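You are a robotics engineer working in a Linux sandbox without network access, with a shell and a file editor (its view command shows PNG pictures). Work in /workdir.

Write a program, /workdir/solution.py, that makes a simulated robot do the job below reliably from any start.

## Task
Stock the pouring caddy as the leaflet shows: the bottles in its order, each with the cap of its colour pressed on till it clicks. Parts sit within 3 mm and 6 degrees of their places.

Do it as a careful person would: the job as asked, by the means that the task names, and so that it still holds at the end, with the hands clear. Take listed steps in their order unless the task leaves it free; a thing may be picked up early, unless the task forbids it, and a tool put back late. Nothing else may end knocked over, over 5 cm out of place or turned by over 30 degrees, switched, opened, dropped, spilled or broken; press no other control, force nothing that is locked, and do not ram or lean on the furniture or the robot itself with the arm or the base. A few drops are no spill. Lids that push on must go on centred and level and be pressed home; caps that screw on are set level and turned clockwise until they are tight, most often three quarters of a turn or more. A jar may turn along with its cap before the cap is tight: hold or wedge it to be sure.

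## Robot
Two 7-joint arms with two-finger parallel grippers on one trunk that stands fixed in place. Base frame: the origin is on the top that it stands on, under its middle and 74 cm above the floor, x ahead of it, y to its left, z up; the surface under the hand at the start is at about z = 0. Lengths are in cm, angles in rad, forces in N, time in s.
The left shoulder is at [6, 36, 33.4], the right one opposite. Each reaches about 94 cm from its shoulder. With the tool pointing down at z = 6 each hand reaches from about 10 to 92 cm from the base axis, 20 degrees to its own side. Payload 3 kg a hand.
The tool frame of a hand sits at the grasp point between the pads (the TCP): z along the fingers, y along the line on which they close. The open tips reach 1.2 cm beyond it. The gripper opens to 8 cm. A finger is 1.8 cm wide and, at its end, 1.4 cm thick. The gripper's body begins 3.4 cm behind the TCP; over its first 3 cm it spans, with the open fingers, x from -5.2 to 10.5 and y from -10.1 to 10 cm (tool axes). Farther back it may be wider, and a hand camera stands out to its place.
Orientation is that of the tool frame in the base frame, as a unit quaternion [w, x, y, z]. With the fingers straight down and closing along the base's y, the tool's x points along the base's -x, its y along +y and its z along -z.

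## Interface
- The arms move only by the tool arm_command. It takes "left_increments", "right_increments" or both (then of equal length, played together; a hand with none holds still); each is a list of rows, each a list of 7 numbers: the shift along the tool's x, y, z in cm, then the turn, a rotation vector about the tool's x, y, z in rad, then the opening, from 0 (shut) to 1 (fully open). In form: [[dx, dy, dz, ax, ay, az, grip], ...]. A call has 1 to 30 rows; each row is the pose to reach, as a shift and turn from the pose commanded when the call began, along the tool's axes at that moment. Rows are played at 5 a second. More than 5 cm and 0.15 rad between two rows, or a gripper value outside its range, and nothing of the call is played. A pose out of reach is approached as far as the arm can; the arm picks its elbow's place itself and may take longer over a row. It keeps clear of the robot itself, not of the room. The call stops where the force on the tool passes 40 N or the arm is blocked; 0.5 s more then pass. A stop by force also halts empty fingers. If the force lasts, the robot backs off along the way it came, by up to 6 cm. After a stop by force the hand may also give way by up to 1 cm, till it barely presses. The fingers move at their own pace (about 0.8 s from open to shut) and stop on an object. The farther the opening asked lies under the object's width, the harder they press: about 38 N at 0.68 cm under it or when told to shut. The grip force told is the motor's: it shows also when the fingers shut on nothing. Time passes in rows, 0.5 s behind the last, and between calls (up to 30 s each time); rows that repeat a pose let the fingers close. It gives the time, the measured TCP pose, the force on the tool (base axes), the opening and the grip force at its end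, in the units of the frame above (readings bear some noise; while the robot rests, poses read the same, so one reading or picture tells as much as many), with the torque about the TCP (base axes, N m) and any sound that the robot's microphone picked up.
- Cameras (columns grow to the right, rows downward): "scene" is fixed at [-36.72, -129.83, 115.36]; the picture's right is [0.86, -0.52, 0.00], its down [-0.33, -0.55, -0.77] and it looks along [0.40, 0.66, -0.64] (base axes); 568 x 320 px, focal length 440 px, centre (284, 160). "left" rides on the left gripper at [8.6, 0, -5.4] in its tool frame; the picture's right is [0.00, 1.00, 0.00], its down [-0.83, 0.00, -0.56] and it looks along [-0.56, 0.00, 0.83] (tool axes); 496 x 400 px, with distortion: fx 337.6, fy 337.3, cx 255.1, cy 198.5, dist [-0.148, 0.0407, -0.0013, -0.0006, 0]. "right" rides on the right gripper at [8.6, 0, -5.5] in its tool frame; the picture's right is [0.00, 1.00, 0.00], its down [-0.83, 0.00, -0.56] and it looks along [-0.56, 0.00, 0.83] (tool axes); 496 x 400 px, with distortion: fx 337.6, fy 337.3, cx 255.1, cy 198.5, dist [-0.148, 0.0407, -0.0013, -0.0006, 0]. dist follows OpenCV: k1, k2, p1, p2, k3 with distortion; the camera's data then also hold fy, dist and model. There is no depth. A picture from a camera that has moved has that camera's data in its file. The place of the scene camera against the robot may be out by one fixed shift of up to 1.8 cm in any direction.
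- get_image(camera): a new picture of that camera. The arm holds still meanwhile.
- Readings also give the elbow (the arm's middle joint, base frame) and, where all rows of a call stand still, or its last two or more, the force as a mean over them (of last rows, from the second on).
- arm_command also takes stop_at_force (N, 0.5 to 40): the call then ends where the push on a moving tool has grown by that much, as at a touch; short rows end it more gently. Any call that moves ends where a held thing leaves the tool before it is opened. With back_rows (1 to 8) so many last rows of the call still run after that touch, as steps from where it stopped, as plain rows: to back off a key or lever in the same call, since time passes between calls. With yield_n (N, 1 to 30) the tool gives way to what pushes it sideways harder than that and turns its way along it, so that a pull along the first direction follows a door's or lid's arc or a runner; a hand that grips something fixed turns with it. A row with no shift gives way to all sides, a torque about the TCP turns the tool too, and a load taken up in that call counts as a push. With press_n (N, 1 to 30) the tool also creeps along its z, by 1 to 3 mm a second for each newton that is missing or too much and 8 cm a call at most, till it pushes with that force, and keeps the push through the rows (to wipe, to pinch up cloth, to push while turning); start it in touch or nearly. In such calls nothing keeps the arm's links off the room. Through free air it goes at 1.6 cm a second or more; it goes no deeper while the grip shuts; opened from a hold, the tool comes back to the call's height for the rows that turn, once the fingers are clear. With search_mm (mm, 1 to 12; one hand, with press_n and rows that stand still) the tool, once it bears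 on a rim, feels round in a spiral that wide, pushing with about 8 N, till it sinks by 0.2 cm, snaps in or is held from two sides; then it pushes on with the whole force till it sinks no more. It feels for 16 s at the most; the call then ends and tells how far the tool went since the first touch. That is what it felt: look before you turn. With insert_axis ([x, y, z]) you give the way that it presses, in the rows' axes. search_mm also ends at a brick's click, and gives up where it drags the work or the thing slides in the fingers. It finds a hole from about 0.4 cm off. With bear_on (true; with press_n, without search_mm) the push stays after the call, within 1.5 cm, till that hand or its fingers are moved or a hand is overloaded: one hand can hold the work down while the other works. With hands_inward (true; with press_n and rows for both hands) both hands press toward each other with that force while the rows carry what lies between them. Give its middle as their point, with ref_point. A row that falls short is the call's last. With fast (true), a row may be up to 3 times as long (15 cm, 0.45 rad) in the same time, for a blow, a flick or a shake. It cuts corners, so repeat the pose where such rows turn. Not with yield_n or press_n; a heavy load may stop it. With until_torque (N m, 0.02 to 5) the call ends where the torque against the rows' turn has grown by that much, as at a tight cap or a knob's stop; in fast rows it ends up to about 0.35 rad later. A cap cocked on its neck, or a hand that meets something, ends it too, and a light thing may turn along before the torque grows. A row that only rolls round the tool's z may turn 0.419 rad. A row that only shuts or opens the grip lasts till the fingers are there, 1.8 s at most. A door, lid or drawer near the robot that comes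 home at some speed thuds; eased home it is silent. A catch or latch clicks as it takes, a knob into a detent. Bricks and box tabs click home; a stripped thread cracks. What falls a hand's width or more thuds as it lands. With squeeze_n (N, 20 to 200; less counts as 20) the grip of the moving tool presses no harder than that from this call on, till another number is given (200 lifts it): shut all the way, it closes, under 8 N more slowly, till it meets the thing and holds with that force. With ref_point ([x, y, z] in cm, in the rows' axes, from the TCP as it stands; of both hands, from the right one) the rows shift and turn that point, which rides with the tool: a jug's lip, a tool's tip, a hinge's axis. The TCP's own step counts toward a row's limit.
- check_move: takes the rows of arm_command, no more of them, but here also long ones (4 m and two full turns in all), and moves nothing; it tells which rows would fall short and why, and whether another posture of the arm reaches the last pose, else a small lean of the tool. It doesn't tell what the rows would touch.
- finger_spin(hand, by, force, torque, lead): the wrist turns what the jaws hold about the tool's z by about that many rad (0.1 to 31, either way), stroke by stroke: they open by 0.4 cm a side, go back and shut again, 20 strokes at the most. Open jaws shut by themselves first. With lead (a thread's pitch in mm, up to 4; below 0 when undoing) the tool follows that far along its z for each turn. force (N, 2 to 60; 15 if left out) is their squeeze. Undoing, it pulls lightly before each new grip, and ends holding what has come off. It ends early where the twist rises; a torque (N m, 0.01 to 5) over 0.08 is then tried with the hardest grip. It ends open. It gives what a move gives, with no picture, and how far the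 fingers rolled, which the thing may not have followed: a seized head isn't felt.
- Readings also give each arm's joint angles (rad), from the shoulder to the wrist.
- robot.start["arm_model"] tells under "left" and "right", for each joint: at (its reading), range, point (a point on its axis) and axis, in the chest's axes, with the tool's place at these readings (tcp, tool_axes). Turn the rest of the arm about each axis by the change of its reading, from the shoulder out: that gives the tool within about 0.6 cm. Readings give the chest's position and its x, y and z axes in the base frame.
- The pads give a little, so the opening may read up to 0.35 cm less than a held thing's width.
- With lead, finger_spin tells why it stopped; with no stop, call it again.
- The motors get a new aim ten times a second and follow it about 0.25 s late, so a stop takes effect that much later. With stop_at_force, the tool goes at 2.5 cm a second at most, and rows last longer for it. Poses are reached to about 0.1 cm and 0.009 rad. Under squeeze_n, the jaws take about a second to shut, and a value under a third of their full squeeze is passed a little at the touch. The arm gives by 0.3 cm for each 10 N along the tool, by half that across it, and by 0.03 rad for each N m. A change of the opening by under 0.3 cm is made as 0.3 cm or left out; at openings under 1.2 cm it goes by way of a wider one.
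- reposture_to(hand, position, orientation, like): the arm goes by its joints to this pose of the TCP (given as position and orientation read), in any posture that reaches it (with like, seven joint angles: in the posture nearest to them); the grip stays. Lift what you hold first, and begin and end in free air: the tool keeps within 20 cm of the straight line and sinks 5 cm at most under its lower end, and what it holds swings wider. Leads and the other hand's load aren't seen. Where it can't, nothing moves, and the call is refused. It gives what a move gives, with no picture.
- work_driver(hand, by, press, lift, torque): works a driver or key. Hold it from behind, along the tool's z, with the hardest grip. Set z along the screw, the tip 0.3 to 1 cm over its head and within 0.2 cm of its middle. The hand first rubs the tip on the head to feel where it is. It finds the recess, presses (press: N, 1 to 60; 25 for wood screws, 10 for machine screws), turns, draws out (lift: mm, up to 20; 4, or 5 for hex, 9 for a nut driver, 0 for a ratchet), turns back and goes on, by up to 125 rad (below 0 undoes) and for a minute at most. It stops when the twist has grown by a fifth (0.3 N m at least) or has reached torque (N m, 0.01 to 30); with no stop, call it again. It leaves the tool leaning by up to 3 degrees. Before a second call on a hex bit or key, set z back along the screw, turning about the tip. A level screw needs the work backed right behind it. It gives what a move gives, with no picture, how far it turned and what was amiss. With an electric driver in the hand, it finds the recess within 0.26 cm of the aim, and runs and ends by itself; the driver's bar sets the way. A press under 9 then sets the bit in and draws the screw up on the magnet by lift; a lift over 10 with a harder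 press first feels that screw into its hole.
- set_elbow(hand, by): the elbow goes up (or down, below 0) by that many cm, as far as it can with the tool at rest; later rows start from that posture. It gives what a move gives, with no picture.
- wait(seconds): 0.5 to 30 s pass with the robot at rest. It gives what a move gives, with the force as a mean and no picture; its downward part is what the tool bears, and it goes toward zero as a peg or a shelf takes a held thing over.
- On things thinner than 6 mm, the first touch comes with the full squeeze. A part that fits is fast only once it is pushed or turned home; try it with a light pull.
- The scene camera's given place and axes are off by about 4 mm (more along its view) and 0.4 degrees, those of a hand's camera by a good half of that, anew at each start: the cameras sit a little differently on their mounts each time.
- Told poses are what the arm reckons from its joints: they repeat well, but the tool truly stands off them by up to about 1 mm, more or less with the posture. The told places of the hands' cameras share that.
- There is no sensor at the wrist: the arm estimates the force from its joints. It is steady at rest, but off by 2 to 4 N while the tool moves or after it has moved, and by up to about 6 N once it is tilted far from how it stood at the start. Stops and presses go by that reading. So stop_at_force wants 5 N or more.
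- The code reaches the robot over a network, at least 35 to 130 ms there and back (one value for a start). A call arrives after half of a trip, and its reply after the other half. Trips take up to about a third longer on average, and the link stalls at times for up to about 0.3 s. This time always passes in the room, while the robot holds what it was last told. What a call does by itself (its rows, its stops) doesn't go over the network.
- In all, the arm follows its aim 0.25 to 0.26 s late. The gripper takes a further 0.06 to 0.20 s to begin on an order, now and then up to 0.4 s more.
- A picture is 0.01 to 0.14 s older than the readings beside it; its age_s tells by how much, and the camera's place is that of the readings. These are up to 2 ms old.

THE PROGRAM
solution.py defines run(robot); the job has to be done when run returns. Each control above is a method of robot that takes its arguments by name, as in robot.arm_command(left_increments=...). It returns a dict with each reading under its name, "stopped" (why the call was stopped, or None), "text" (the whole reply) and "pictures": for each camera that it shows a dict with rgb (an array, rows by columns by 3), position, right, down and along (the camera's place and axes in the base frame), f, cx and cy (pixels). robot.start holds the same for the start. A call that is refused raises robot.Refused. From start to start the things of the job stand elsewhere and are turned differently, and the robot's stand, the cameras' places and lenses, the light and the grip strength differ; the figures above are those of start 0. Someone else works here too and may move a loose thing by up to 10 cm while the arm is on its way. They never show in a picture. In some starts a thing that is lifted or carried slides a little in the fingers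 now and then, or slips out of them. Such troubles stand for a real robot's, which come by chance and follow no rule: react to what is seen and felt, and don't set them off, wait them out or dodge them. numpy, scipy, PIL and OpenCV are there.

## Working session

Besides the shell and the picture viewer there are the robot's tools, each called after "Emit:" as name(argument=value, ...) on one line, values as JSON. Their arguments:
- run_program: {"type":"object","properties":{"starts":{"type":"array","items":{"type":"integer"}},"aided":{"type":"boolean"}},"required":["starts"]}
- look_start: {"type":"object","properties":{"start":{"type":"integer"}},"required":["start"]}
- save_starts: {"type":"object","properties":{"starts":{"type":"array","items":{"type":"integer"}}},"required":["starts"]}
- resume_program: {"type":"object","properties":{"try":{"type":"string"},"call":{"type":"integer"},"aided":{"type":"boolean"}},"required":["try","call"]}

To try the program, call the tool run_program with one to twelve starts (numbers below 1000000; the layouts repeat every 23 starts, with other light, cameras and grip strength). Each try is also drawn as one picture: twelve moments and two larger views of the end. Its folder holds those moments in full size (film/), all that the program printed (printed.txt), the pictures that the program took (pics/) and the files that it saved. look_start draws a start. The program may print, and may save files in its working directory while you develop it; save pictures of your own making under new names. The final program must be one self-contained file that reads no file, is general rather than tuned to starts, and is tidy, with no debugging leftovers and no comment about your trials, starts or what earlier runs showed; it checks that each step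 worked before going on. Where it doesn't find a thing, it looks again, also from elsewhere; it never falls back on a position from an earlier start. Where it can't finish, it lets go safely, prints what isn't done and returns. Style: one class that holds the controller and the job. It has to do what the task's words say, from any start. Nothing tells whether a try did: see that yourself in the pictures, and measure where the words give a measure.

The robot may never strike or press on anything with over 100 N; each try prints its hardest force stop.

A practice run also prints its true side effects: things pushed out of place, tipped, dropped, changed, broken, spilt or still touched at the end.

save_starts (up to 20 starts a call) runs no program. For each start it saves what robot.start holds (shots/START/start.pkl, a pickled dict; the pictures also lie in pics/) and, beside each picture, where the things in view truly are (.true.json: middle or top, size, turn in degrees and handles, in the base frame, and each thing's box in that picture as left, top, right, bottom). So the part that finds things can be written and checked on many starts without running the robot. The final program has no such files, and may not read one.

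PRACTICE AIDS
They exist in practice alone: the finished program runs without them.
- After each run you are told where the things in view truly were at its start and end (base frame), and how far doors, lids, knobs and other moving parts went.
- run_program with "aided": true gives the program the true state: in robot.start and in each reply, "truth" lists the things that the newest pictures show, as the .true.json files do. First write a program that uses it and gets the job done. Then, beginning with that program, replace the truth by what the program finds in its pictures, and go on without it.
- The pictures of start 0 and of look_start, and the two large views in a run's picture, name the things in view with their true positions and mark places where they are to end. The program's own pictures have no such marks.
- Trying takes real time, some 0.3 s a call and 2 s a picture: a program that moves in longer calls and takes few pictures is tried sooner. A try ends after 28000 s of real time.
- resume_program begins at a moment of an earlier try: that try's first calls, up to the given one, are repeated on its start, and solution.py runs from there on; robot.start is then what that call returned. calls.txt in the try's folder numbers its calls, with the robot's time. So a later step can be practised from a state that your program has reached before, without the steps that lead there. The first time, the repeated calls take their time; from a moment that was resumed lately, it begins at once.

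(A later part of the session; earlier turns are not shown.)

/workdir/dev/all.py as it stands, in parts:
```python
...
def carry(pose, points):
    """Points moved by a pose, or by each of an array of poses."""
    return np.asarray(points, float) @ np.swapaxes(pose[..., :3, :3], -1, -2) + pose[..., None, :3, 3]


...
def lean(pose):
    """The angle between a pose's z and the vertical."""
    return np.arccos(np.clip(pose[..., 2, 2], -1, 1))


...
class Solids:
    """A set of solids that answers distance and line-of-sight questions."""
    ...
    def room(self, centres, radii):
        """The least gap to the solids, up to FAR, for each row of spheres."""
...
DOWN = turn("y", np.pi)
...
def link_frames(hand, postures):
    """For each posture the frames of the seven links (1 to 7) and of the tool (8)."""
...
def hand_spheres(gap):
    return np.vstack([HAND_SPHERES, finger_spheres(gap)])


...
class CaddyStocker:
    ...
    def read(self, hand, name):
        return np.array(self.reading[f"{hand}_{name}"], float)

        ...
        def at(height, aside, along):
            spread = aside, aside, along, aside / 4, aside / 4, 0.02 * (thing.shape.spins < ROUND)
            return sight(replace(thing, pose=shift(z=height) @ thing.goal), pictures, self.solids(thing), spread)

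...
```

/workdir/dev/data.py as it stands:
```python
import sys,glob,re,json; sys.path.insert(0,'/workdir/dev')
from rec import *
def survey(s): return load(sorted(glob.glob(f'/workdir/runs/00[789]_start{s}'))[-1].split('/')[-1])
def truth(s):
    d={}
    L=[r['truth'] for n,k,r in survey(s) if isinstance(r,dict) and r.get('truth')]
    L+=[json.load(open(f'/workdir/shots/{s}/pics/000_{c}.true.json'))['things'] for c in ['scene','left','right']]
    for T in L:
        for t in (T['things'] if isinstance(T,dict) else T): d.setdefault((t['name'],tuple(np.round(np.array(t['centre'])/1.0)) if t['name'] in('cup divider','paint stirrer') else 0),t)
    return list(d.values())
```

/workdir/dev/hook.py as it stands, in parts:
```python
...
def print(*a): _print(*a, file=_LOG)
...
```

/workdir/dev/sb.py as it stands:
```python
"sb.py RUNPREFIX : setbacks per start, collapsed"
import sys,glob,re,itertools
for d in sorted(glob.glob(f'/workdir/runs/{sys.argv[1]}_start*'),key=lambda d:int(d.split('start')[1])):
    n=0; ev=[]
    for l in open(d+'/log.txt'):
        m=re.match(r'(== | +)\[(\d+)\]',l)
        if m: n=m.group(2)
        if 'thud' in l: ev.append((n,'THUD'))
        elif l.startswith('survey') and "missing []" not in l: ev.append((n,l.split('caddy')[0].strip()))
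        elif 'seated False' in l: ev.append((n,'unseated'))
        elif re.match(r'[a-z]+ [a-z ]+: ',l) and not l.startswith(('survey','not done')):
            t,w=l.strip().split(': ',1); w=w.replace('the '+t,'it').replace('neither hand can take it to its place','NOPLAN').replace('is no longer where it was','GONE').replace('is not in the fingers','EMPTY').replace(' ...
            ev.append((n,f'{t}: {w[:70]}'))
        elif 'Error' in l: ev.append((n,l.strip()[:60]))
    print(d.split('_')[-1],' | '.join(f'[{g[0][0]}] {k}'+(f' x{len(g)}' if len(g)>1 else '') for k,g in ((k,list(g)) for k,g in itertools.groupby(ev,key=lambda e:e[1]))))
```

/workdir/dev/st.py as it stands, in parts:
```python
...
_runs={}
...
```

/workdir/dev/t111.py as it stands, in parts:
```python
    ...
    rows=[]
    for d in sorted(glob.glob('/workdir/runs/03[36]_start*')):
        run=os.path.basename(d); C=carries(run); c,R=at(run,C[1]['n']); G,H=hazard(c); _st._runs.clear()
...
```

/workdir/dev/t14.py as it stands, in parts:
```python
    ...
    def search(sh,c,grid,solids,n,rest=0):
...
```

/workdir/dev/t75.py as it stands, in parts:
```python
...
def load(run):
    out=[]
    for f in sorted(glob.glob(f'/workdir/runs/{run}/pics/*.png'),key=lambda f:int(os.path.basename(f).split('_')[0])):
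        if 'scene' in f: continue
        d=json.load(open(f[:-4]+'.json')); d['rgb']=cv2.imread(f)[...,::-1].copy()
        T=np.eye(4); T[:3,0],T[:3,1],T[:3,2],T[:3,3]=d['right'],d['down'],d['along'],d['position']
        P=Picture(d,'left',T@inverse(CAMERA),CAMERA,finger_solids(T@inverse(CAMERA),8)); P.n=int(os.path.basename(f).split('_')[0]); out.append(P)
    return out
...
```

Emit:
run_program(starts=[158,159,164,165,166,167,168,169,170,171,177,183], aided=true)

```text
start 158: the program ran to its end; ended at 1567 s after 1013 calls; force stops 0; side effects: none; picture: runs/037_start158/film.png
truly, at the start (base frame, cm): pouring caddy middle [31.0, 7.0, 2.1], turned -90.0 degrees; red paint bottle middle [27.1, 33.3, 4.9], turned -56.0 degrees; orange paint bottle middle [52.1, 40.9, 4.9], turned -131.0 degrees; yellow paint bottle middle [43.8, 47.6, 4.9], turned -106.0 degrees; green paint bottle middle [35.3, 32.9, 4.9], turned -104.0 degrees; blue paint bottle middle [29.5, 40.1, 4.9], turned -178.0 degrees; split cup middle [35.2, -24.2, 2.5], turned -117.0 degrees; cup divider middle [44.0, 14.5, 3.8], turned -90.0 degrees; paint stirrer middle [44.0, 4.7, 6.3], turned 0.0 degrees; cup divider middle [44.0, 9.5, 3.8], turned -90.0 degrees; paint stirrer middle [44.0, -0.3, 6.3], turned 0.0 degrees; measuring cup middle [56.4, -21.6, 2.4], turned -110.0 degrees; flower strainer middle [45.8, -24.0, 2.7], turned -37.0 degrees; small black canvas middle [57.9, -30.5, 0.9], turned -2.0 degrees; red spout cap middle [30.6, -16.0, 0.9], turned -148.0 degrees; orange spout cap middle [33.4, -35.3, 0.9], turned 112.0 degrees
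truly, at the end (base frame, cm): pouring caddy middle [31.0, 7.0, 2.1], turned -90.0 degrees; red paint bottle middle [35.1, 15.1, 6.0], turned -37.0 degrees; orange paint bottle middle [35.2, -1.0, 6.0], turned -176.0 degrees; yellow paint bottle middle [35.1, 9.7, 6.0], turned -147.0 degrees; green paint bottle middle [35.1, 20.5, 6.0], turned -103.0 degrees; blue paint bottle middle [35.2, -6.4, 6.0], turned 122.0 degrees; purple paint bottle middle [35.2, 4.3, 6.0], turned -172.0 degrees; split cup middle [27.5, 18.8, 3.6], turned 90.0 degrees; cup divider middle [27.4, 17.5, 4.8], turned -90.0 degrees; paint stirrer middle [29.4, -8.5, 6.9], turned 90.0 degrees; cup divider middle [27.4, 20.1, 4.8], turned -90.0 degrees; paint stirrer middle [25.8, -8.5, 6.9], turned 90.0 degrees; measuring cup middle [27.6, 10.6, 3.5], turned -80.0 degrees; flower strainer middle [27.5, 3.7, 3.8], turned 9.0 degrees; small black canvas middle [27.5, -3.0, 4.0], turned 90.0 degrees; red spout cap middle [35.1, 15.1, 10.3], turned -99.0 degrees
not done: []
END calls 1013 t=1567 real=1641 cpu=216

start 159: the program ran to its end; ended at 1338 s after 846 calls; force stops 0; side effects: none; picture: runs/037_start159/film.png
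truly, at the start (base frame, cm): pouring caddy middle [31.0, 42.0, 2.1], turned -90.0 degrees; red paint bottle middle [16.1, 45.1, 4.9], turned -36.0 degrees; orange paint bottle middle [44.1, 59.1, 4.9], turned 119.0 degrees; yellow paint bottle middle [55.7, 69.8, 4.9], turned -142.0 degrees; green paint bottle middle [38.6, 67.9, 4.9], turned -122.0 degrees; blue paint bottle middle [15.4, 54.9, 4.9], turned 163.0 degrees; split cup middle [35.9, 18.5, 2.5], turned -85.0 degrees; cup divider middle [45.0, 44.9, 3.8], turned -89.0 degrees; paint stirrer middle [45.2, 35.1, 6.3], turned 1.0 degrees; cup divider middle [45.1, 39.9, 3.8], turned -89.0 degrees; paint stirrer middle [45.3, 30.1, 6.3], turned 1.0 degrees; measuring cup middle [7.5, 20.2, 2.4], turned -127.0 degrees; flower strainer middle [56.1, 13.5, 2.7], turned 0.0 degrees; small black canvas middle [17.6, 6.1, 0.9], turned -82.0 degrees; red spout cap middle [41.8, 20.1, 0.9], turned 94.0 degrees; orange spout cap middle [45.7, -0.1, 0.9], turned 156.0 degrees
truly, at the end (base frame, cm): pouring caddy middle [31.0, 42.0, 2.1], turned -90.0 degrees; red paint bottle middle [35.2, 50.2, 6.0], turned -95.0 degrees; orange paint bottle middle [35.2, 33.9, 6.0], turned 88.0 degrees; yellow paint bottle middle [35.1, 44.7, 6.0], turned 99.0 degrees; green paint bottle middle [35.2, 55.5, 6.0], turned -151.0 degrees; blue paint bottle middle [35.2, 28.4, 6.0], turned 73.0 degrees; purple paint bottle middle [35.1, 39.3, 6.0], turned 19.0 degrees; split cup middle [27.5, 53.9, 3.6], turned -90.0 degrees; cup divider middle [27.5, 52.6, 4.8], turned -90.0 degrees; paint stirrer middle [29.3, 26.5, 6.9], turned 90.0 degrees; cup divider middle [27.5, 55.1, 4.8], turned -90.0 degrees; paint stirrer middle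 [25.8, 26.5, 6.9], turned 90.0 degrees; measuring cup middle [27.6, 45.6, 3.5], turned 138.0 degrees; flower strainer middle [27.6, 38.8, 3.8], turned -75.0 degrees; small black canvas middle [27.6, 32.0, 4.0], turned -90.0 degrees; red spout cap middle [35.2, 50.2, 10.3], turned 23.0 degrees
not done: []
END calls 846 t=1338 real=1371 cpu=144

start 164: the program ran to its end; ended at 1507 s after 931 calls; force stops 0; side effects: none; picture: runs/037_start164/film.png
truly, at the start (base frame, cm): pouring caddy middle [30.8, 36.8, 2.1], turned -90.0 degrees; red paint bottle middle [18.5, 34.1, 4.9], turned 135.0 degrees; orange paint bottle middle [6.6, 52.9, 4.9], turned 54.0 degrees; yellow paint bottle middle [43.9, 56.6, 4.9], turned 69.0 degrees; blue paint bottle middle [52.4, 68.3, 4.9], turned 175.0 degrees; split cup middle [43.5, -7.9, 2.5], turned -19.0 degrees; cup divider middle [44.0, 44.5, 3.8], turned -90.0 degrees; paint stirrer middle [44.0, 34.7, 6.3], turned 0.0 degrees; cup divider middle [44.0, 39.5, 3.8], turned -90.0 degrees; paint stirrer middle [44.0, 29.7, 6.3], turned 0.0 degrees; measuring cup middle [50.2, 3.1, 2.4], turned 13.0 degrees; flower strainer middle [9.8, 20.0, 2.7], turned 77.0 degrees; small black canvas middle [34.8, 10.5, 0.9], turned -20.0 degrees; red spout cap middle [44.0, 22.8, 0.9], turned 161.0 degrees; orange spout cap middle [41.9, 14.4, 0.9], turned 91.0 degrees; yellow spout cap middle [12.9, 5.3, 0.9], turned 26.0 degrees
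truly, at the end (base frame, cm): pouring caddy middle [30.8, 36.8, 2.1], turned -90.0 degrees; red paint bottle middle [34.9, 44.8, 6.0], turned 75.0 degrees; orange paint bottle middle [35.0, 28.7, 6.0], turned -110.0 degrees; yellow paint bottle middle [35.0, 39.5, 6.0], turned -34.0 degrees; green paint bottle middle [34.9, 50.2, 6.0], turned 110.0 degrees; blue paint bottle middle [35.0, 23.3, 6.0], turned 176.0 degrees; purple paint bottle middle [35.0, 34.1, 6.0], turned -111.0 degrees; split cup middle [27.3, 48.5, 3.6], turned -89.0 degrees; cup divider middle [27.4, 47.2, 4.8], turned -89.0 degrees; paint stirrer middle [29.3, 21.2, 6.9], turned -90.0 degrees; cup divider middle [27.3, 49.8, 4.8], turned -89.0 degrees; paint stirrer middle [25.7, 21.3, 6.9], turned 90.0 degrees; measuring cup middle [27.3, 40.4, 3.5], turned -137.0 degrees; flower strainer middle [27.5, 33.6, 3.8], turned 149.0 degrees; small black canvas middle [27.4, 26.8, 4.0], turned -90.0 degrees; red spout cap middle [34.9, 44.8, 10.3], turned 36.0 degrees
not done: []
END calls 931 t=1507 real=1557 cpu=215

start 165: the program ran to its end; ended at 1249 s after 819 calls; force stops 0; side effects: none; picture: runs/037_start165/film.png
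truly, at the start (base frame, cm): pouring caddy middle [30.5, 26.1, 2.1], turned -95.0 degrees; red paint bottle middle [44.8, 60.7, 4.9], turned 131.0 degrees; orange paint bottle middle [45.7, 69.5, 4.9], turned 157.0 degrees; yellow paint bottle middle [24.5, 50.6, 4.9], turned -39.0 degrees; green paint bottle middle [34.6, 48.8, 4.9], turned -92.0 degrees; blue paint bottle middle [16.7, 50.4, 4.9], turned 155.0 degrees; purple paint bottle middle [11.1, 60.2, 4.9], turned -132.0 degrees; split cup middle [38.0, -9.6, 2.5], turned -107.0 degrees; cup divider middle [46.9, 37.0, 3.8], turned -89.0 degrees; paint stirrer middle [47.0, 27.2, 6.3], turned 1.0 degrees; cup divider middle [46.9, 32.0, 3.8], turned -89.0 degrees; paint stirrer middle [47.1, 22.2, 6.3], turned 1.0 degrees; measuring cup middle [25.7, 1.9, 2.4], turned 10.0 degrees; flower strainer middle [61.0, 0.5, 2.7], turned 81.0 degrees; small black canvas middle [46.8, 13.8, 0.9], turned -148.0 degrees; orange spout cap middle [43.7, 4.7, 0.9], turned 92.0 degrees
truly, at the end (base frame, cm): pouring caddy middle [30.5, 26.1, 2.1], turned -95.0 degrees; red paint bottle middle [35.2, 33.9, 6.0], turned 111.0 degrees; orange paint bottle middle [34.1, 17.7, 6.0], turned 32.0 degrees; yellow paint bottle middle [34.8, 28.6, 6.0], turned -119.0 degrees; green paint bottle middle [35.7, 39.2, 6.0], turned -111.0 degrees; purple paint bottle middle [34.4, 23.2, 6.0], turned 133.0 degrees; split cup middle [27.9, 38.1, 3.6], turned 85.0 degrees; cup divider middle [27.8, 36.8, 4.8], turned 85.0 degrees; paint stirrer middle [27.6, 10.8, 6.9], turned 85.0 degrees; cup divider middle [28.1, 39.4, 4.8], turned -95.0 degrees; paint stirrer middle [24.0, 11.1, 6.9], turned 85.0 degrees; measuring cup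 middle [27.4, 30.0, 3.5], turned -24.0 degrees; red spout cap middle [35.2, 33.9, 10.3], turned -83.0 degrees; green spout cap middle [35.7, 39.2, 10.3], turned 77.0 degrees; purple spout cap middle [34.4, 23.2, 10.3], turned -12.0 degrees; small gear middle [30.0, -97.5, 3.0], turned -90.0 degrees
not done: []
END calls 819 t=1248 real=1307 cpu=139

start 166: the program ran to its end; ended at 1709 s after 1002 calls; force stops 0; side effects: none; picture: runs/037_start166/film.png
truly, at the start (base frame, cm): pouring caddy middle [19.4, 9.5, 2.1], turned 71.0 degrees; red paint bottle middle [40.0, 22.5, 4.9], turned 41.0 degrees; orange paint bottle middle [39.9, 49.4, 4.9], turned 165.0 degrees; yellow paint bottle middle [24.1, 47.2, 4.9], turned 29.0 degrees; green paint bottle middle [44.0, 32.8, 4.9], turned 95.0 degrees; blue paint bottle middle [35.4, 43.1, 4.9], turned 148.0 degrees; purple paint bottle middle [47.2, 20.3, 4.9], turned -59.0 degrees; split cup middle [49.4, -28.1, 2.5], turned -167.0 degrees; cup divider middle [47.6, 12.1, 3.8], turned -90.0 degrees; paint stirrer middle [47.6, 2.2, 6.3], turned 0.0 degrees; cup divider middle [47.6, 7.1, 3.8], turned -90.0 degrees; paint stirrer middle [47.5, -2.8, 6.3], turned 0.0 degrees; measuring cup middle [49.5, -18.0, 2.4], turned 30.0 degrees; flower strainer middle [37.6, -7.9, 2.7], turned 175.0 degrees; small black canvas middle [32.0, -20.5, 0.9], turned 64.0 degrees; red spout cap middle [38.2, 1.8, 0.9], turned -100.0 degrees
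truly, at the end (base frame, cm): pouring caddy middle [19.4, 9.5, 2.1], turned 71.0 degrees; red paint bottle middle [12.7, 3.3, 6.0], turned -98.0 degrees; orange paint bottle middle [18.1, 18.5, 6.0], turned 115.0 degrees; yellow paint bottle middle [14.5, 8.4, 6.0], turned -5.0 degrees; green paint bottle middle [10.9, -1.9, 6.0], turned -150.0 degrees; blue paint bottle middle [19.8, 23.6, 6.0], turned -141.0 degrees; purple paint bottle middle [16.3, 13.4, 6.0], turned -18.0 degrees; split cup middle [18.8, -2.8, 3.6], turned 71.0 degrees; cup divider middle [19.2, -1.6, 4.8], turned 71.0 degrees; paint stirrer middle [26.0, 23.6, 6.9], turned 71.0 degrees; cup divider middle [18.4, -4.1, 4.8], turned 71.0 degrees; paint stirrer middle [29.4, 22.4, 6.9], turned 71.0 degrees; measuring cup middle [21.4, 5.0, 3.5], turned -10.0 degrees; flower strainer middle [23.6, 11.3, 3.8], turned -159.0 degrees; small black canvas middle [25.9, 17.8, 4.0], turned 71.0 degrees; red spout cap middle [12.7, 3.3, 10.3], turned 4.0 degrees
not done: []
END calls 1002 t=1708 real=1753 cpu=240

start 167: the program ran to its end; ended at 1249 s after 842 calls; force stops 0; side effects: none; picture: runs/037_start167/film.png
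truly, at the start (base frame, cm): pouring caddy middle [31.0, 17.0, 2.1], turned -90.0 degrees; red paint bottle middle [24.6, 43.1, 4.9], turned 9.0 degrees; orange paint bottle middle [18.0, 42.3, 4.9], turned -131.0 degrees; yellow paint bottle middle [35.9, 40.2, 4.9], turned -12.0 degrees; green paint bottle middle [52.6, 46.5, 4.9], turned 42.0 degrees; blue paint bottle middle [35.1, 57.2, 4.9], turned 49.0 degrees; purple paint bottle middle [46.2, 46.8, 4.9], turned 10.0 degrees; split cup middle [28.0, -12.3, 2.5], turned -166.0 degrees; cup divider middle [47.6, 25.5, 3.8], turned -102.0 degrees; paint stirrer middle [45.6, 16.0, 6.3], turned -12.0 degrees; cup divider middle [46.6, 20.7, 3.8], turned -102.0 degrees; paint stirrer middle [44.5, 11.1, 6.3], turned -12.0 degrees; measuring cup middle [23.7, -28.8, 2.4], turned 51.0 degrees; flower strainer middle [44.7, 2.3, 2.7], turned 46.0 degrees; small black canvas middle [53.1, -27.2, 0.9], turned -70.0 degrees; red spout cap middle [19.2, 16.3, 0.9], turned 142.0 degrees
truly, at the end (base frame, cm): pouring caddy middle [31.0, 17.0, 2.1], turned -90.0 degrees; red paint bottle middle [35.2, 25.2, 6.0], turned -6.0 degrees; orange paint bottle middle [35.1, 8.9, 6.0], turned 109.0 degrees; yellow paint bottle middle [35.2, 19.8, 6.0], turned 4.0 degrees; green paint bottle middle [35.2, 30.5, 6.0], turned 71.0 degrees; blue paint bottle middle [35.1, 3.5, 6.0], turned 4.0 degrees; purple paint bottle middle [35.1, 14.2, 6.0], turned 25.0 degrees; split cup middle [27.6, 28.9, 3.6], turned 90.0 degrees; cup divider middle [27.6, 27.5, 4.8], turned -90.0 degrees; paint stirrer middle [29.4, 1.5, 6.9], turned -90.0 degrees; cup divider middle [27.6, 30.1, 4.8], turned -90.0 degrees; paint stirrer middle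 [25.8, 1.5, 6.9], turned -90.0 degrees; measuring cup middle [27.6, 20.6, 3.5], turned -163.0 degrees; flower strainer middle [27.6, 13.8, 3.8], turned 86.0 degrees; small black canvas middle [27.6, 7.0, 4.0], turned 0.0 degrees; red spout cap middle [35.2, 25.2, 10.3], turned -84.0 degrees
not done: []
END calls 842 t=1249 real=1310 cpu=135

start 168: the program ran to its end; ended at 1466 s after 922 calls; force stops 0; side effects: none; picture: runs/037_start168/film.png
truly, at the start (base frame, cm): pouring caddy middle [29.0, 14.3, 2.1], turned -92.0 degrees; red paint bottle middle [31.8, 37.9, 4.9], turned 86.0 degrees; orange paint bottle middle [24.9, 53.4, 4.9], turned -63.0 degrees; yellow paint bottle middle [49.5, 35.8, 4.9], turned 63.0 degrees; green paint bottle middle [7.3, 20.8, 4.9], turned 156.0 degrees; blue paint bottle middle [41.3, 36.6, 4.9], turned 19.0 degrees; purple paint bottle middle [36.3, 49.3, 4.9], turned 45.0 degrees; split cup middle [25.7, -11.4, 2.5], turned -119.0 degrees; cup divider middle [45.5, 24.2, 3.8], turned -87.0 degrees; paint stirrer middle [45.9, 14.4, 6.3], turned 3.0 degrees; cup divider middle [45.7, 19.2, 3.8], turned -87.0 degrees; paint stirrer middle [46.1, 9.4, 6.3], turned 3.0 degrees; measuring cup middle [34.9, -21.5, 2.4], turned -63.0 degrees; flower strainer middle [54.4, -9.9, 2.7], turned 79.0 degrees; small black canvas middle [42.6, -0.1, 0.9], turned 90.0 degrees; red spout cap middle [50.1, -4.3, 0.9], turned -15.0 degrees
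truly, at the end (base frame, cm): pouring caddy middle [29.0, 14.2, 2.1], turned -91.0 degrees; red paint bottle middle [33.4, 22.3, 6.0], turned 99.0 degrees; orange paint bottle middle [33.0, 6.1, 6.0], turned 160.0 degrees; yellow paint bottle middle [33.3, 16.9, 6.0], turned -14.0 degrees; green paint bottle middle [33.6, 27.7, 6.0], turned 139.0 degrees; blue paint bottle middle [32.8, 0.6, 6.0], turned -27.0 degrees; purple paint bottle middle [33.1, 11.5, 6.0], turned -1.0 degrees; split cup middle [25.8, 26.2, 3.6], turned -91.0 degrees; cup divider middle [25.8, 24.9, 4.8], turned 89.0 degrees; paint stirrer middle [27.1, -1.2, 6.9], turned -91.0 degrees; cup divider middle [25.8, 27.5, 4.8], turned -91.0 degrees; paint stirrer middle [23.4, -1.1, 6.9], turned 89.0 degrees; measuring cup middle [25.7, 18.0, 3.5], turned 131.0 degrees; flower strainer middle [25.4, 11.1, 3.8], turned 93.0 degrees; small black canvas middle [25.3, 4.3, 4.0], turned -91.0 degrees; red spout cap middle [33.4, 22.3, 10.3], turned -68.0 degrees
not done: []
END calls 922 t=1466 real=1540 cpu=196

start 169: the program ran to its end; ended at 1367 s after 858 calls; force stops 0; side effects: none; picture: runs/037_start169/film.png
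truly, at the start (base frame, cm): pouring caddy middle [22.1, 8.5, 2.1], turned -113.0 degrees; red paint bottle middle [29.6, 46.3, 4.9], turned -75.0 degrees; orange paint bottle middle [49.0, 40.9, 4.9], turned -29.0 degrees; yellow paint bottle middle [41.9, 30.1, 4.9], turned -47.0 degrees; green paint bottle middle [41.9, 37.4, 4.9], turned 70.0 degrees; blue paint bottle middle [18.9, 34.7, 4.9], turned -102.0 degrees; purple paint bottle middle [40.7, 21.1, 4.9], turned -119.0 degrees; split cup middle [20.8, -36.4, 2.5], turned -130.0 degrees; cup divider middle [47.6, 13.5, 3.8], turned -86.0 degrees; paint stirrer middle [48.4, 3.7, 6.3], turned 4.0 degrees; cup divider middle [48.0, 8.5, 3.8], turned -86.0 degrees; paint stirrer middle [48.8, -1.3, 6.3], turned 4.0 degrees; measuring cup middle [40.0, -0.3, 2.4], turned -174.0 degrees; flower strainer middle [28.5, -24.4, 2.7], turned -130.0 degrees; small black canvas middle [8.8, -21.6, 0.9], turned 112.0 degrees; red spout cap middle [44.0, -9.9, 0.9], turned -143.0 degrees
truly, at the end (base frame, cm): pouring caddy middle [22.1, 8.5, 2.1], turned -113.0 degrees; red paint bottle middle [29.1, 14.4, 6.0], turned -158.0 degrees; orange paint bottle middle [22.8, -0.5, 6.0], turned -97.0 degrees; yellow paint bottle middle [27.0, 9.5, 6.0], turned 170.0 degrees; green paint bottle middle [31.1, 19.4, 6.0], turned 77.0 degrees; blue paint bottle middle [20.7, -5.5, 6.0], turned -124.0 degrees; purple paint bottle middle [24.9, 4.5, 6.0], turned 144.0 degrees; split cup middle [23.6, 20.7, 3.6], turned -113.0 degrees; cup divider middle [23.1, 19.5, 4.8], turned 68.0 degrees; paint stirrer middle [14.6, -5.1, 6.9], turned -113.0 degrees; cup divider middle [24.1, 21.9, 4.8], turned 67.0 degrees; paint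 stirrer middle [11.3, -3.8, 6.9], turned 67.0 degrees; measuring cup middle [20.5, 13.1, 3.5], turned 147.0 degrees; flower strainer middle [17.7, 6.9, 3.8], turned -173.0 degrees; small black canvas middle [15.1, 0.6, 4.0], turned -113.0 degrees; red spout cap middle [29.1, 14.4, 10.3], turned -45.0 degrees
not done: []
END calls 858 t=1367 real=1415 cpu=150

start 170: the program ran to its end; ended at 1707 s after 1043 calls; force stops 0; side effects: none; picture: runs/037_start170/film.png
truly, at the start (base frame, cm): pouring caddy middle [25.9, 49.8, 2.1], turned -88.0 degrees; red paint bottle middle [8.9, 76.0, 4.9], turned 154.0 degrees; orange paint bottle middle [7.2, 47.6, 4.9], turned -158.0 degrees; yellow paint bottle middle [27.5, 92.7, 4.9], turned 137.0 degrees; green paint bottle middle [29.8, 85.0, 4.9], turned -99.0 degrees; blue paint bottle middle [41.2, 78.5, 4.9], turned 81.0 degrees; purple paint bottle middle [16.6, 73.2, 4.9], turned 76.0 degrees; split cup middle [22.2, 6.1, 2.5], turned -103.0 degrees; cup divider middle [40.4, 55.5, 3.8], turned -93.0 degrees; paint stirrer middle [39.9, 45.7, 6.3], turned -3.0 degrees; cup divider middle [40.2, 50.5, 3.8], turned -93.0 degrees; paint stirrer middle [39.7, 40.7, 6.3], turned -3.0 degrees; flower strainer middle [37.5, 8.8, 2.7], turned 120.0 degrees; small black canvas middle [34.8, 17.2, 0.9], turned 7.0 degrees; red spout cap middle [16.7, 18.2, 0.9], turned 66.0 degrees; green spout cap middle [40.0, 34.3, 0.9], turned 60.0 degrees
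truly, at the end (base frame, cm): pouring caddy middle [26.0, 49.8, 2.1], turned -87.0 degrees; red paint bottle middle [29.7, 58.1, 6.0], turned 97.0 degrees; orange paint bottle middle [30.6, 41.9, 6.0], turned 10.0 degrees; yellow paint bottle middle [30.1, 52.7, 6.0], turned 155.0 degrees; green paint bottle middle [29.6, 63.5, 6.0], turned -96.0 degrees; blue paint bottle middle [30.8, 36.7, 6.0], turned -143.0 degrees; purple paint bottle middle [30.2, 47.3, 6.0], turned 19.0 degrees; split cup middle [21.9, 61.4, 3.6], turned 93.0 degrees; cup divider middle [22.0, 60.1, 4.8], turned -87.0 degrees; paint stirrer middle [25.1, 34.3, 6.9], turned -87.0 degrees; cup divider middle [21.9, 62.7, 4.8], turned -87.0 degrees; paint stirrer middle [21.6, 34.1, 6.9], turned 93.0 degrees; measuring cup middle [22.4, 53.2, 3.5], turned 74.0 degrees; flower strainer middle [22.7, 46.5, 3.8], turned 138.0 degrees; small black canvas middle [23.1, 39.6, 4.0], turned -87.0 degrees; red spout cap middle [29.7, 58.1, 10.3], turned 40.0 degrees
not done: []
END calls 1043 t=1707 real=1787 cpu=248

start 171: the program ran to its end; ended at 1410 s after 942 calls; force stops 0; side effects: none; picture: runs/037_start171/film.png
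truly, at the start (base frame, cm): pouring caddy middle [29.2, 12.0, 2.1], turned -91.0 degrees; red paint bottle middle [26.4, 35.3, 4.9], turned -122.0 degrees; orange paint bottle middle [40.7, 47.8, 4.9], turned 9.0 degrees; yellow paint bottle middle [57.8, 54.4, 4.9], turned 102.0 degrees; green paint bottle middle [36.7, 40.9, 4.9], turned 108.0 degrees; blue paint bottle middle [28.0, 58.6, 4.9], turned -6.0 degrees; purple paint bottle middle [43.0, 32.6, 4.9], turned 4.0 degrees; split cup middle [39.5, -26.8, 2.5], turned 115.0 degrees; cup divider middle [43.6, 22.9, 3.8], turned -85.0 degrees; paint stirrer middle [44.4, 13.1, 6.3], turned 5.0 degrees; cup divider middle [44.0, 17.9, 3.8], turned -85.0 degrees; paint stirrer middle [44.9, 8.1, 6.3], turned 5.0 degrees; measuring cup middle [10.3, 4.2, 2.4], turned -87.0 degrees; flower strainer middle [43.4, 0.9, 2.7], turned 85.0 degrees; small black canvas middle [47.0, -13.2, 0.9], turned -13.0 degrees; red spout cap middle [14.3, -16.4, 0.9], turned -122.0 degrees
truly, at the end (base frame, cm): pouring caddy middle [29.2, 12.0, 2.1], turned -91.0 degrees; red paint bottle middle [33.5, 20.1, 6.0], turned 161.0 degrees; orange paint bottle middle [33.2, 3.9, 6.0], turned -67.0 degrees; yellow paint bottle middle [33.4, 14.7, 6.0], turned 70.0 degrees; green paint bottle middle [33.5, 25.4, 6.0], turned 77.0 degrees; blue paint bottle middle [33.1, -1.5, 6.0], turned -112.0 degrees; purple paint bottle middle [33.3, 9.3, 6.0], turned -72.0 degrees; split cup middle [26.0, 23.9, 3.6], turned 89.0 degrees; cup divider middle [26.0, 22.6, 4.8], turned -91.0 degrees; paint stirrer middle [27.3, -3.5, 6.9], turned -91.0 degrees; cup divider middle [26.0, 25.2, 4.8], turned -91.0 degrees; paint stirrer middle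 [23.9, -3.5, 6.9], turned -91.0 degrees; measuring cup middle [25.8, 15.7, 3.5], turned 107.0 degrees; flower strainer middle [25.7, 8.8, 3.8], turned 70.0 degrees; small black canvas middle [25.6, 2.0, 4.0], turned -2.0 degrees; red spout cap middle [33.5, 20.1, 10.3], turned -39.0 degrees
not done: []
END calls 942 t=1410 real=1507 cpu=161

start 177: the program ran to its end; ended at 1496 s after 941 calls; force stops 0; side effects: none; picture: runs/037_start177/film.png
truly, at the start (base frame, cm): pouring caddy middle [31.6, -2.2, 2.1], turned -89.0 degrees; red paint bottle middle [18.5, 14.3, 4.9], turned -104.0 degrees; orange paint bottle middle [44.0, 16.2, 4.9], turned -33.0 degrees; green paint bottle middle [11.3, 1.0, 4.9], turned -139.0 degrees; blue paint bottle middle [5.0, 14.4, 4.9], turned -9.0 degrees; split cup middle [41.2, -31.4, 2.5], turned 148.0 degrees; cup divider middle [44.7, 5.6, 3.8], turned -92.0 degrees; paint stirrer middle [44.3, -4.2, 6.3], turned -2.0 degrees; cup divider middle [44.5, 0.6, 3.8], turned -92.0 degrees; paint stirrer middle [44.1, -9.2, 6.3], turned -2.0 degrees; measuring cup middle [17.0, -24.8, 2.4], turned -146.0 degrees; flower strainer middle [8.1, -21.1, 2.7], turned 103.0 degrees; small black canvas middle [43.2, -44.9, 0.9], turned 164.0 degrees; red spout cap middle [24.8, -33.2, 0.9], turned -2.0 degrees; orange spout cap middle [33.1, -32.6, 0.9], turned -159.0 degrees; yellow spout cap middle [25.0, -26.2, 0.9], turned -160.0 degrees
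truly, at the end (base frame, cm): pouring caddy middle [31.5, -2.2, 2.1], turned -88.0 degrees; red paint bottle middle [35.5, 6.0, 6.0], turned -147.0 degrees; orange paint bottle middle [36.0, -10.2, 6.0], turned -45.0 degrees; yellow paint bottle middle [35.6, 0.7, 6.0], turned -149.0 degrees; green paint bottle middle [35.4, 11.4, 6.0], turned -137.0 degrees; blue paint bottle middle [36.1, -15.5, 6.0], turned 116.0 degrees; purple paint bottle middle [35.7, -4.8, 6.0], turned -97.0 degrees; split cup middle [27.8, 9.6, 3.6], turned 91.0 degrees; cup divider middle [27.8, 8.3, 4.8], turned 91.0 degrees; paint stirrer middle [30.3, -17.7, 6.9], turned -88.0 degrees; cup divider middle [27.7, 10.9, 4.8], turned 92.0 degrees; paint stirrer middle [26.7, -17.8, 6.9], turned -88.0 degrees; measuring cup middle [28.1, 1.3, 3.5], turned 65.0 degrees; flower strainer middle [28.2, -5.5, 3.8], turned 165.0 degrees; small black canvas middle [28.4, -12.3, 4.0], turned 92.0 degrees; red spout cap middle [35.5, 6.0, 10.3], turned -7.0 degrees
not done: []
END calls 941 t=1496 real=1533 cpu=198

start 183: the program ran to its end; ended at 1605 s after 1023 calls; force stops 0; side effects: none; picture: runs/037_start183/film.png
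truly, at the start (base frame, cm): pouring caddy middle [31.0, 47.0, 2.1], turned -90.0 degrees; red paint bottle middle [20.4, 48.0, 4.9], turned 1.0 degrees; orange paint bottle middle [41.5, 70.9, 4.9], turned 34.0 degrees; yellow paint bottle middle [10.0, 81.4, 4.9], turned 109.0 degrees; green paint bottle middle [27.5, 76.7, 4.9], turned -146.0 degrees; blue paint bottle middle [11.1, 68.8, 4.9], turned -119.0 degrees; purple paint bottle middle [40.6, 81.1, 4.9], turned 49.0 degrees; split cup middle [30.9, 13.2, 2.5], turned 29.0 degrees; cup divider middle [44.6, 55.7, 3.8], turned -77.0 degrees; paint stirrer middle [46.9, 46.2, 6.3], turned 13.0 degrees; cup divider middle [45.8, 50.8, 3.8], turned -77.0 degrees; paint stirrer middle [48.1, 41.3, 6.3], turned 13.0 degrees; measuring cup middle [18.2, 26.1, 2.4], turned -141.0 degrees; flower strainer middle [44.2, 7.4, 2.7], turned -12.0 degrees; small black canvas middle [47.1, 30.5, 0.9], turned 33.0 degrees; red spout cap middle [9.1, 23.9, 0.9], turned 137.0 degrees
truly, at the end (base frame, cm): pouring caddy middle [30.9, 47.0, 2.1], turned -90.0 degrees; red paint bottle middle [35.2, 55.2, 6.0], turned -74.0 degrees; orange paint bottle middle [35.1, 38.9, 6.0], turned 19.0 degrees; yellow paint bottle middle [35.1, 49.8, 6.0], turned 109.0 degrees; green paint bottle middle [35.2, 60.5, 6.0], turned -162.0 degrees; blue paint bottle middle [35.1, 33.6, 6.0], turned 105.0 degrees; purple paint bottle middle [35.1, 44.4, 6.0], turned -11.0 degrees; split cup middle [27.5, 58.8, 3.6], turned 91.0 degrees; cup divider middle [27.5, 57.5, 4.8], turned -89.0 degrees; paint stirrer middle [29.4, 31.6, 6.9], turned -90.0 degrees; cup divider middle [27.5, 60.1, 4.8], turned -89.0 degrees; paint stirrer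 middle [25.8, 31.5, 6.9], turned 90.0 degrees; measuring cup middle [27.5, 50.6, 3.5], turned 128.0 degrees; flower strainer middle [27.5, 43.8, 3.8], turned 124.0 degrees; small black canvas middle [27.6, 37.0, 4.0], turned -180.0 degrees; red spout cap middle [35.2, 55.2, 10.3], turned -49.0 degrees
not done: []
END calls 1023 t=1605 real=1616 cpu=189
```

```bash
cd /workdir; cp -r src src_ctx18a; python3 dev/sb.py 037 | cut -c1-420; cd dev; export OMP_NUM_THREADS=1; python3 t110.py 037 | tr -s ' ' | sed 's/\.\( \|\]\)/\1/g'; sed -i "s/03\[36\]_start/037_start/" t111.py; python3 t111.py | grep "^("; for r in 036 037; do echo $r; cat ../runs/${r}_*/log.txt | grep -c REFUSED; cat ../runs/${r}_*/log.txt | grep -c "put stopover"; done
```

```text
start158 [72] red bottle: it EMPTY | [276] green cap: it EMPTY | [393] red cap: it EMPTY | [574] purple cap: it GONE
start159 [716] sky measuring cup: stopped (left hand): the held thing left the tool
start164 [141] purple bottle: it EMPTY | [396] yellow cap: row 7 (right hand): the held thing left the tool | [835] birch stirrer: it EMPTY
start165 [139] purple bottle: the left arm has not reached its posture
start166 [50] green bottle: it EMPTY | [803] THUD | [803] teal divider: stopped (left hand): the held thing left the tool
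start167 [231] green cap: it EMPTY
start168 
start169 [230] green cap: it GONE | [652] black canvas: it does not go in
start170 [953] birch stirrer: it does not go in x3
start171 [131] purple bottle: it EMPTY | [903] birch stirrer: it does not go in
start177 [135] purple bottle: it EMPTY
start183 [120] yellow bottle: the left arm has not reached its posture | [461] THUD | [461] purple cap: stopped (left hand): the held thing left the tool | [911] birch stirrer: it does not go in
037_start166 803 teal divider repo from [53 7 24] stop [41 3 20] goal [41 3 20] dt 2.6 end [33 18] d 17
037_start183 461 purple cap repo from [47 22 21] stop [47 24 20] goal [45 33 18] dt 1.5 end [47 22] d 2
('bottle', 'seat') 74 [42. 31. 23. 25.  5.] [0.11 0.1  0.06 0.11 0.09]
('bottle', 'stopover') 2 [25.  4. 18. 22. 10.] [0.04 0.03 0.03 0.03 0.04]
('canvas', 'seat') 13 [31. 27. 16. 17.  5.] [0.05 0.04 0.03 0.04 0.07]
('canvas', 'stopover') 1 [26. 23. 17. 19.  5.] [0.04 0.03 0.03 0.09 0.01]
('cap', 'seat') 73 [39. 33. 17. 20.  7.] [0.06 0.04 0.03 0.02 0.07]
('cap', 'stopover') 68 [38. 31. 15. 18.  7.] [0.05 0.04 0.03 0.06 0.03]
('cup', 'seat') 25 [56. 40. 19. 23.  7.] [0.07 0.07 0.05 0.08 0.07]
('divider', 'seat') 25 [30. 20. 21. 23.  5.] [0.1  0.09 0.06 0.16 0.08]
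('stirrer', 'seat') 29 [22. 20. 25. 27.  3.] [0.13 0.12 0.08 0.18 0.11]
('strainer', 'seat') 12 [46. 31. 19. 21.  6.] [0.09 0.08 0.04 0.12 0.08]
036
22
70
037
48
71
```

```bash
cd /workdir/dev; export OMP_NUM_THREADS=1 OPENBLAS_NUM_THREADS=1; cat > t114.py <<'E'
"EMPTY events: gaps of the last calls; refusals with a load"
from lib import *
import re,collections
K=collections.Counter()
for d in sorted(glob.glob(f'/workdir/runs/{sys.argv[1]}_start*')):
    log=pickle.load(open(d+'/rec.pkl','rb'))['log']; L=open(d+'/log.txt').read().split('\n'); n=0
    for l in L:
        m=re.match(r'(== | +)\[ *(\d+)\]',l)
        if m: n=int(m.group(2))
        m=re.search(r'pick ([a-z ]+?) \[.*\] +(left|right)',l)
        if m: name,h,n0=m.group(1),m.group(2),n
        if 'not in the fingers' in l:
            print(d[-3:],n0,name,[(round(r[h+'_finger_gap'],1),round(r[h+'_position'][2])) for nm,k,r in log[n0:n0+14] if nm=='arm_command' and isinstance(r,dict)][2:7])
    rd={}
    for i,(nm,k,r) in enumerate(log):
        if nm=='reposture_to':
            h=k['hand']; held=rd.get(h+'_finger_gap',8)<7.5; K[held,isinstance(r,dict)]+=1
            if held and not isinstance(r,dict): print('   refused',d[-3:],i,h[0],np.round(rd[h+'_position']),np.round(k['position']),np.round(k['like'],1),str(r)[:40])
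        if isinstance(r,dict): rd.update(r)
print(K)
E
python3 t114.py 037 | tr -s ' '; python3 t114.py 036 | tail -1
```

```text
158 63 red bottle [(2.2, 8), (1.4, 12), (0.0, 22), (8.0, 22)]
158 261 green cap [(2.6, 2)]
158 379 red cap [(1.6, 2), (1.6, 15)]
164 132 purple bottle [(2.2, 8), (1.1, 12), (0.0, 22), (8.0, 22)]
164 826 birch stirrer [(0.3, 11), (0.0, 15), (0.0, 20), (8.0, 20)]
 refused 164 194 l [ 7. 55. 19.] [36. 59. 27.] [ 0.7 0. -1.4 2.2 -0. 1.6 -0.4] it found no way there; nothing moved
 refused 165 127 l [34. 70. 27.] [47. 38. 25.] [ 1.1 -0.3 -1.1 2.4 -0.2 1.3 -0.2] it found no way there; nothing moved
 refused 165 130 l [44. 49. 23.] [48. 27. 30.] [ 1.3 -0.3 -1.1 2.2 -0.2 1.4 -0.4] it found no way there; nothing moved
 refused 165 133 l [47. 34. 25.] [45. 28. 25.] [ 1.2 -0.2 -1. 2.4 -0.1 1.3 -0.3] it found no way there; nothing moved
 refused 165 136 l [45. 31. 23.] [45. 23. 26.] [ 1.6 -0.2 -1.3 2.3 -0. 1.4 -0.6] it found no way there; nothing moved
 refused 165 139 l [45. 23. 26.] [45. 21. 25.] [ 1.5 -0.2 -1.1 2.4 -0.3 1.2 -0.4] it found no way there; nothing moved
 refused 165 193 l [48. 35. 26.] [34. 12. 22.] [ 2.1 -0.3 -1.1 2.5 -0.6 1.4 -0.3] it found no way there; nothing moved
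 refused 165 195 l [42. 22. 23.] [38. 9. 26.] [ 2.3 -0.1 -1.4 2.3 -0.5 1.4 -0.6] it found no way there; nothing moved
 refused 165 198 l [38. 8. 26.] [37. 8. 25.] [ 2.2 -0.4 -1.2 2.4 -0.8 1.4 -0.4] it found no way there; nothing moved
 refused 165 597 r [41. 39. 27.] [30. 37. 19.] [1.1 1. 0.1 1. 0.2 1.3 1.2] it found no way there; nothing moved
166 39 green bottle [(2.2, 8), (0.5, 19), (0.0, 22), (8.0, 22)]
 refused 166 116 l [39. 4. 24.] [25. -4. 27.] [-0.9 0.4 2.1 2.5 -0.8 1.1 -3.2] it found no way there; nothing moved
 refused 166 119 l [29. -2. 23.] [ 24. -12. 26.] [-0.4 0.1 1.7 2.3 -0.3 0.9 -3.5] it found no way there; nothing moved
 refused 166 122 l [ 23. -12. 26.] [20. -7. 25.] [-0.7 0.4 1.9 2.4 -0.2 1. -3.5] it found no way there; nothing moved
 refused 166 702 l [26. 31. 29.] [25. 20. 25.] [-1.1 1. 1.8 2.5 -0.5 1.8 -1.7] it found no way there; nothing moved
 refused 166 763 l [36. 0. 23.] [40. -4. 23.] [-0.7 0.5 1.6 2.4 -0.7 0.7 -1.4] it found no way there; nothing moved
167 221 green cap [(1.6, 2), (0.0, 10), (0.0, 15), (8.0, 15)]
 refused 167 500 r [19. 4. 12.] [42. 3. 39.] [ 0.4 -0.3 0.5 2.4 -0.5 0.5 -1.6] it found no way there; nothing moved
 refused 168 188 l [38. 34. 26.] [57. 40. 31.] [ 1.4 -0. -1.6 2.1 0.2 1.2 -0.6] it found no way there; nothing moved
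 refused 168 192 l [57. 40. 31.] [45. 23. 26.] [ 1.5 -0.4 -1.2 2.4 -0.4 1.2 -0.3] it found no way there; nothing moved
 refused 169 71 l [48. 40. 29.] [46. 9. 30.] [ 1.6 -0.4 -1. 2.4 -0.1 0.9 0. ] it found no way there; nothing moved
 refused 169 74 l [48. 20. 23.] [48. 17. 30.] [ 1.6 -0.2 -1.1 2.2 -0.1 1.2 -0.3] it found no way there; nothing moved
 refused 169 108 l [59. 17. 35.] [28. -6. 27.] [-0.8 0.5 1.9 2.4 -0.2 0.9 -0.2] it found no way there; nothing moved
 refused 170 204 l [46. 57. 20.] [34. 46. 18.] [ 1.6 0.6 -1.1 2.8 2.3 -0.5 -0.9] it found no way there; nothing moved
 refused 170 853 l [22. 69. 30.] [24. 53. 12.] [-1.4 0. 0.1 2.8 -2.3 -0.4 0.2] it found no way there; nothing moved
171 122 purple bottle [(2.2, 8), (0.8, 14), (0.0, 22), (8.0, 22)]
 refused 171 204 l [45. 52. 26.] [47. 11. 25.] [ 2. -0.1 -1.6 2.3 0.4 1.1 -1.3] it found no way there; nothing moved
 refused 171 208 l [47. 11. 25.] [44. 3. 27.] [ 1.9 -0.3 -1.2 2.4 -0.1 0.8 -1. ] it found no way there; nothing moved
 refused 171 354 r [24. 12. 13.] [38. 7. 29.] [ 0.9 -0.1 0.1 2.6 0.2 -0.1 0.7] it found no way there; nothing moved
177 126 purple bottle [(2.2, 8), (0.3, 19), (0.0, 22), (8.0, 22)]
 refused 177 269 r [21. 13. 20.] [36. 10. 38.] [-0.1 -0.3 1.3 2.2 -1. 1. -2.2] it found no way there; nothing moved
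 refused 183 109 l [35. 81. 27.] [27. 79. 25.] [ 0.8 0.4 -1.9 2.5 0.5 0.8 0.8] it found no way there; nothing moved
 refused 183 114 l [55. 51. 25.] [48. 52. 24.] [ 1.6 0.5 -1.9 2.5 0.4 0.9 0.7] it found no way there; nothing moved
 refused 183 116 l [51. 51. 22.] [50. 64. 33.] [ 1.4 0.2 -1.9 2.2 0.1 1. 1.2] it found no way there; nothing moved
 refused 183 120 l [50. 65. 33.] [45. 60. 30.] [ 1.3 0.3 -1.8 2.2 0.1 1.3 1.2] it found no way there; nothing moved
 refused 183 124 l [45. 60. 30.] [44. 56. 29.] [ 1.5 0.3 -2. 2.3 0.2 1.3 1.3] it found no way there; nothing moved
 refused 183 128 l [44. 56. 29.] [52. 53. 28.] [ 1.4 0.5 -1.8 2.3 0.6 1. 1.3] it found no way there; nothing moved
 refused 183 385 l [19. 50. 12.] [24. 61. 12.] [-1.1 -0.1 0.1 2.9 -2.7 0.2 -0. ] it found no way there; nothing moved
 refused 183 743 l [42. 68. 28.] [30. 60. 19.] [ 1.4 0.5 -2.1 2.7 0.3 0.9 -1. ] it found no way there; nothing moved
 refused 183 828 l [26. 69. 26.] [28. 44. 12.] [-1.7 0.2 1.5 2.7 2.7 -0.4 -2.4] it found no way there; nothing moved
 refused 183 858 l [18. 25. 8.] [31. 22. 12.] [ 0.6 -0.2 0. 2.9 2.6 0. -0.8] it found no way there; nothing moved
Counter({(False, True): 2203, (True, True): 711, (True, False): 37, (False, False): 11})
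Counter({(False, True): 2763, (True, True): 731, (True, False): 16, (False, False): 6})
```

```bash
cd /workdir/dev; export OMP_NUM_THREADS=1 OPENBLAS_NUM_THREADS=1; cat > t115.py <<'E'
"refusals with a bottle: features"
from t111 import *
import st as _st
rows=[]
for d in sorted(glob.glob('/workdir/runs/03[367]_start*')):
    run=os.path.basename(d); log=pickle.load(open(d+'/rec.pkl','rb'))['log']; rd={}
    if not any(nm=='reposture_to' and not isinstance(r,dict) for nm,k,r in log[:260]): continue
    for i,(nm,k,r) in enumerate(log[:260]):
        if nm=='reposture_to' and 2.0<rd[k['hand']+'_finger_gap']<2.4:
            h=k['hand']; c,R=at(run,i-1); q0,q=np.array(rd[h+'_joint angles']),np.array(k['like']); F=link_frames(h,np.linspace(q0,q,9))
            foot=carry(F[:,8],[(0,0,8.25)]); sp=hand_spheres(2.2); others=[t for t in c.things if t.pose is not None and t.base is not None or t in (c.caddy,c.rack)]
            S=Solids([s for t in others for s in t.solids]); big=15.
            f=[S.room(foot,np.array([big])).min()+big,(Solids(c.leaflet.solids).room(foot,np.array([big])).min()+big),Solids(c.leaflet.solids).room(carry(F[:,8],sp[:,:3]),sp[:,3]+big).min()+big,F[:,8,2,3].min(),np.degrees(lean(F[:,8]@DOWN)).max(),q[3],q[1],q[4],q[5]]
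            rows.append((isinstance(r,dict),run[:3]+run[-3:],i,h[0],np.array(f)))
        if isinstance(r,dict): rd.update(r)
    _st._runs.clear()
pickle.dump(rows,open('/tmp/rows.pkl','wb'))
for r in rows:
    if not r[0]: print(*r[1:4],r[4].round(1))
A=np.array([r[4] for r in rows if r[0]]); print(len(A)); print(np.percentile(A,(0,5,25,50,75,100),axis=0).round(1))
E
python3 t115.py | tr -s ' '
```

```text
033151 204 l [ 9.9 6.4 4.7 26.2 22.9 2.2 -0.3 0.2 1.1]
033151 208 l [ 8. 10.5 5.6 25.1 22.8 2.3 -0. 0.1 1. ]
033151 211 l [ 3.3 10.5 5.6 22.8 10.4 2.4 -0.1 -0.1 0.8]
033151 214 l [ 3.2 8.2 7.4 22.2 14.4 2.4 -0.1 -0. 0.5]
037165 127 l [ 8.8 17.8 14. 22.5 27.4 2.4 -0.3 -0.2 1.3]
037165 130 l [ 7.5 18. 12. 22.3 30.4 2.2 -0.3 -0.2 1.4]
037165 133 l [ 6.8 18.1 11.9 22.3 31.5 2.4 -0.2 -0.1 1.3]
037165 136 l [ 6.8 19.1 11.5 22.6 31.2 2.3 -0.2 -0. 1.4]
037165 139 l [ 6.3 18.5 11.2 22.4 29.6 2.4 -0.2 -0.3 1.2]
037165 193 l [ 4.8 18.2 11.5 22.3 35.7 2.5 -0.3 -0.6 1.4]
037165 195 l [ 6.7 20. 13.5 22.8 37.9 2.3 -0.1 -0.5 1.4]
037165 198 l [ 6.9 20. 19.1 22.7 37.6 2.4 -0.4 -0.8 1.4]
037166 116 l [ 9.7 20. 20. 21.5 25.7 2.5 0.4 -0.8 1.1]
037166 119 l [12.3 20. 20. 22.1 19.4 2.3 0.1 -0.3 0.9]
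037166 122 l [10. 20. 20. 22.1 13.3 2.4 0.4 -0.2 1. ]
037168 188 l [12.1 9.4 10.3 24.6 52. 2.1 -0. 0.2 1.2]
037168 192 l [10.2 9.3 8.5 24.6 20. 2.4 -0.4 -0.4 1.2]
037169 71 l [ 9.7 14. 11.1 22.4 24.3 2.4 -0.4 -0.1 0.9]
037169 74 l [ 9.5 14.4 11.1 22.9 19.3 2.2 -0.2 -0.1 1.2]
037169 108 l [ 4. 6.4 11.4 23.1 44.3 2.4 0.5 -0.2 0.9]
037171 204 l [ 4.7 7. 2.4 22. 28.9 2.3 -0.1 0.4 1.1]
037171 208 l [ 4.7 14.1 5.6 24.4 29. 2.4 -0.3 -0.1 0.8]
037183 109 l [18.3 20. 20. 22.7 12.5 2.5 0.4 0.5 0.8]
037183 114 l [ 5.8 7. 5.2 22.5 7.7 2.5 0.5 0.4 0.9]
037183 116 l [ 5.8 10. 6.6 22.5 7.6 2.2 0.2 0.1 1. ]
037183 120 l [11.8 16.2 10.8 27.3 19.2 2.2 0.3 0.1 1.3]
037183 124 l [ 8.2 20. 12.2 25.3 25.5 2.3 0.3 0.2 1.3]
037183 128 l [ 5.9 11. 8.3 22.5 21.5 2.3 0.5 0.6 1. ]
140
[[ 2.6 5. 5.2 15.3 0.1 1.1 -1. -1.2 0.1]
 [ 3.7 9.5 8.3 21.8 0.3 1.6 -0.8 -0.7 0.6]
 [ 4.8 15.8 12.6 22.1 7.6 2.3 -0.5 -0.4 0.7]
 [ 6.6 20. 18.2 22.2 20. 2.6 -0.2 0. 1. ]
 [10.9 20. 20. 22.3 23.8 2.8 0.4 0.4 1.1]
 [20. 20. 20. 24.6 55.1 2.9 0.9 0.9 1.7]]
```

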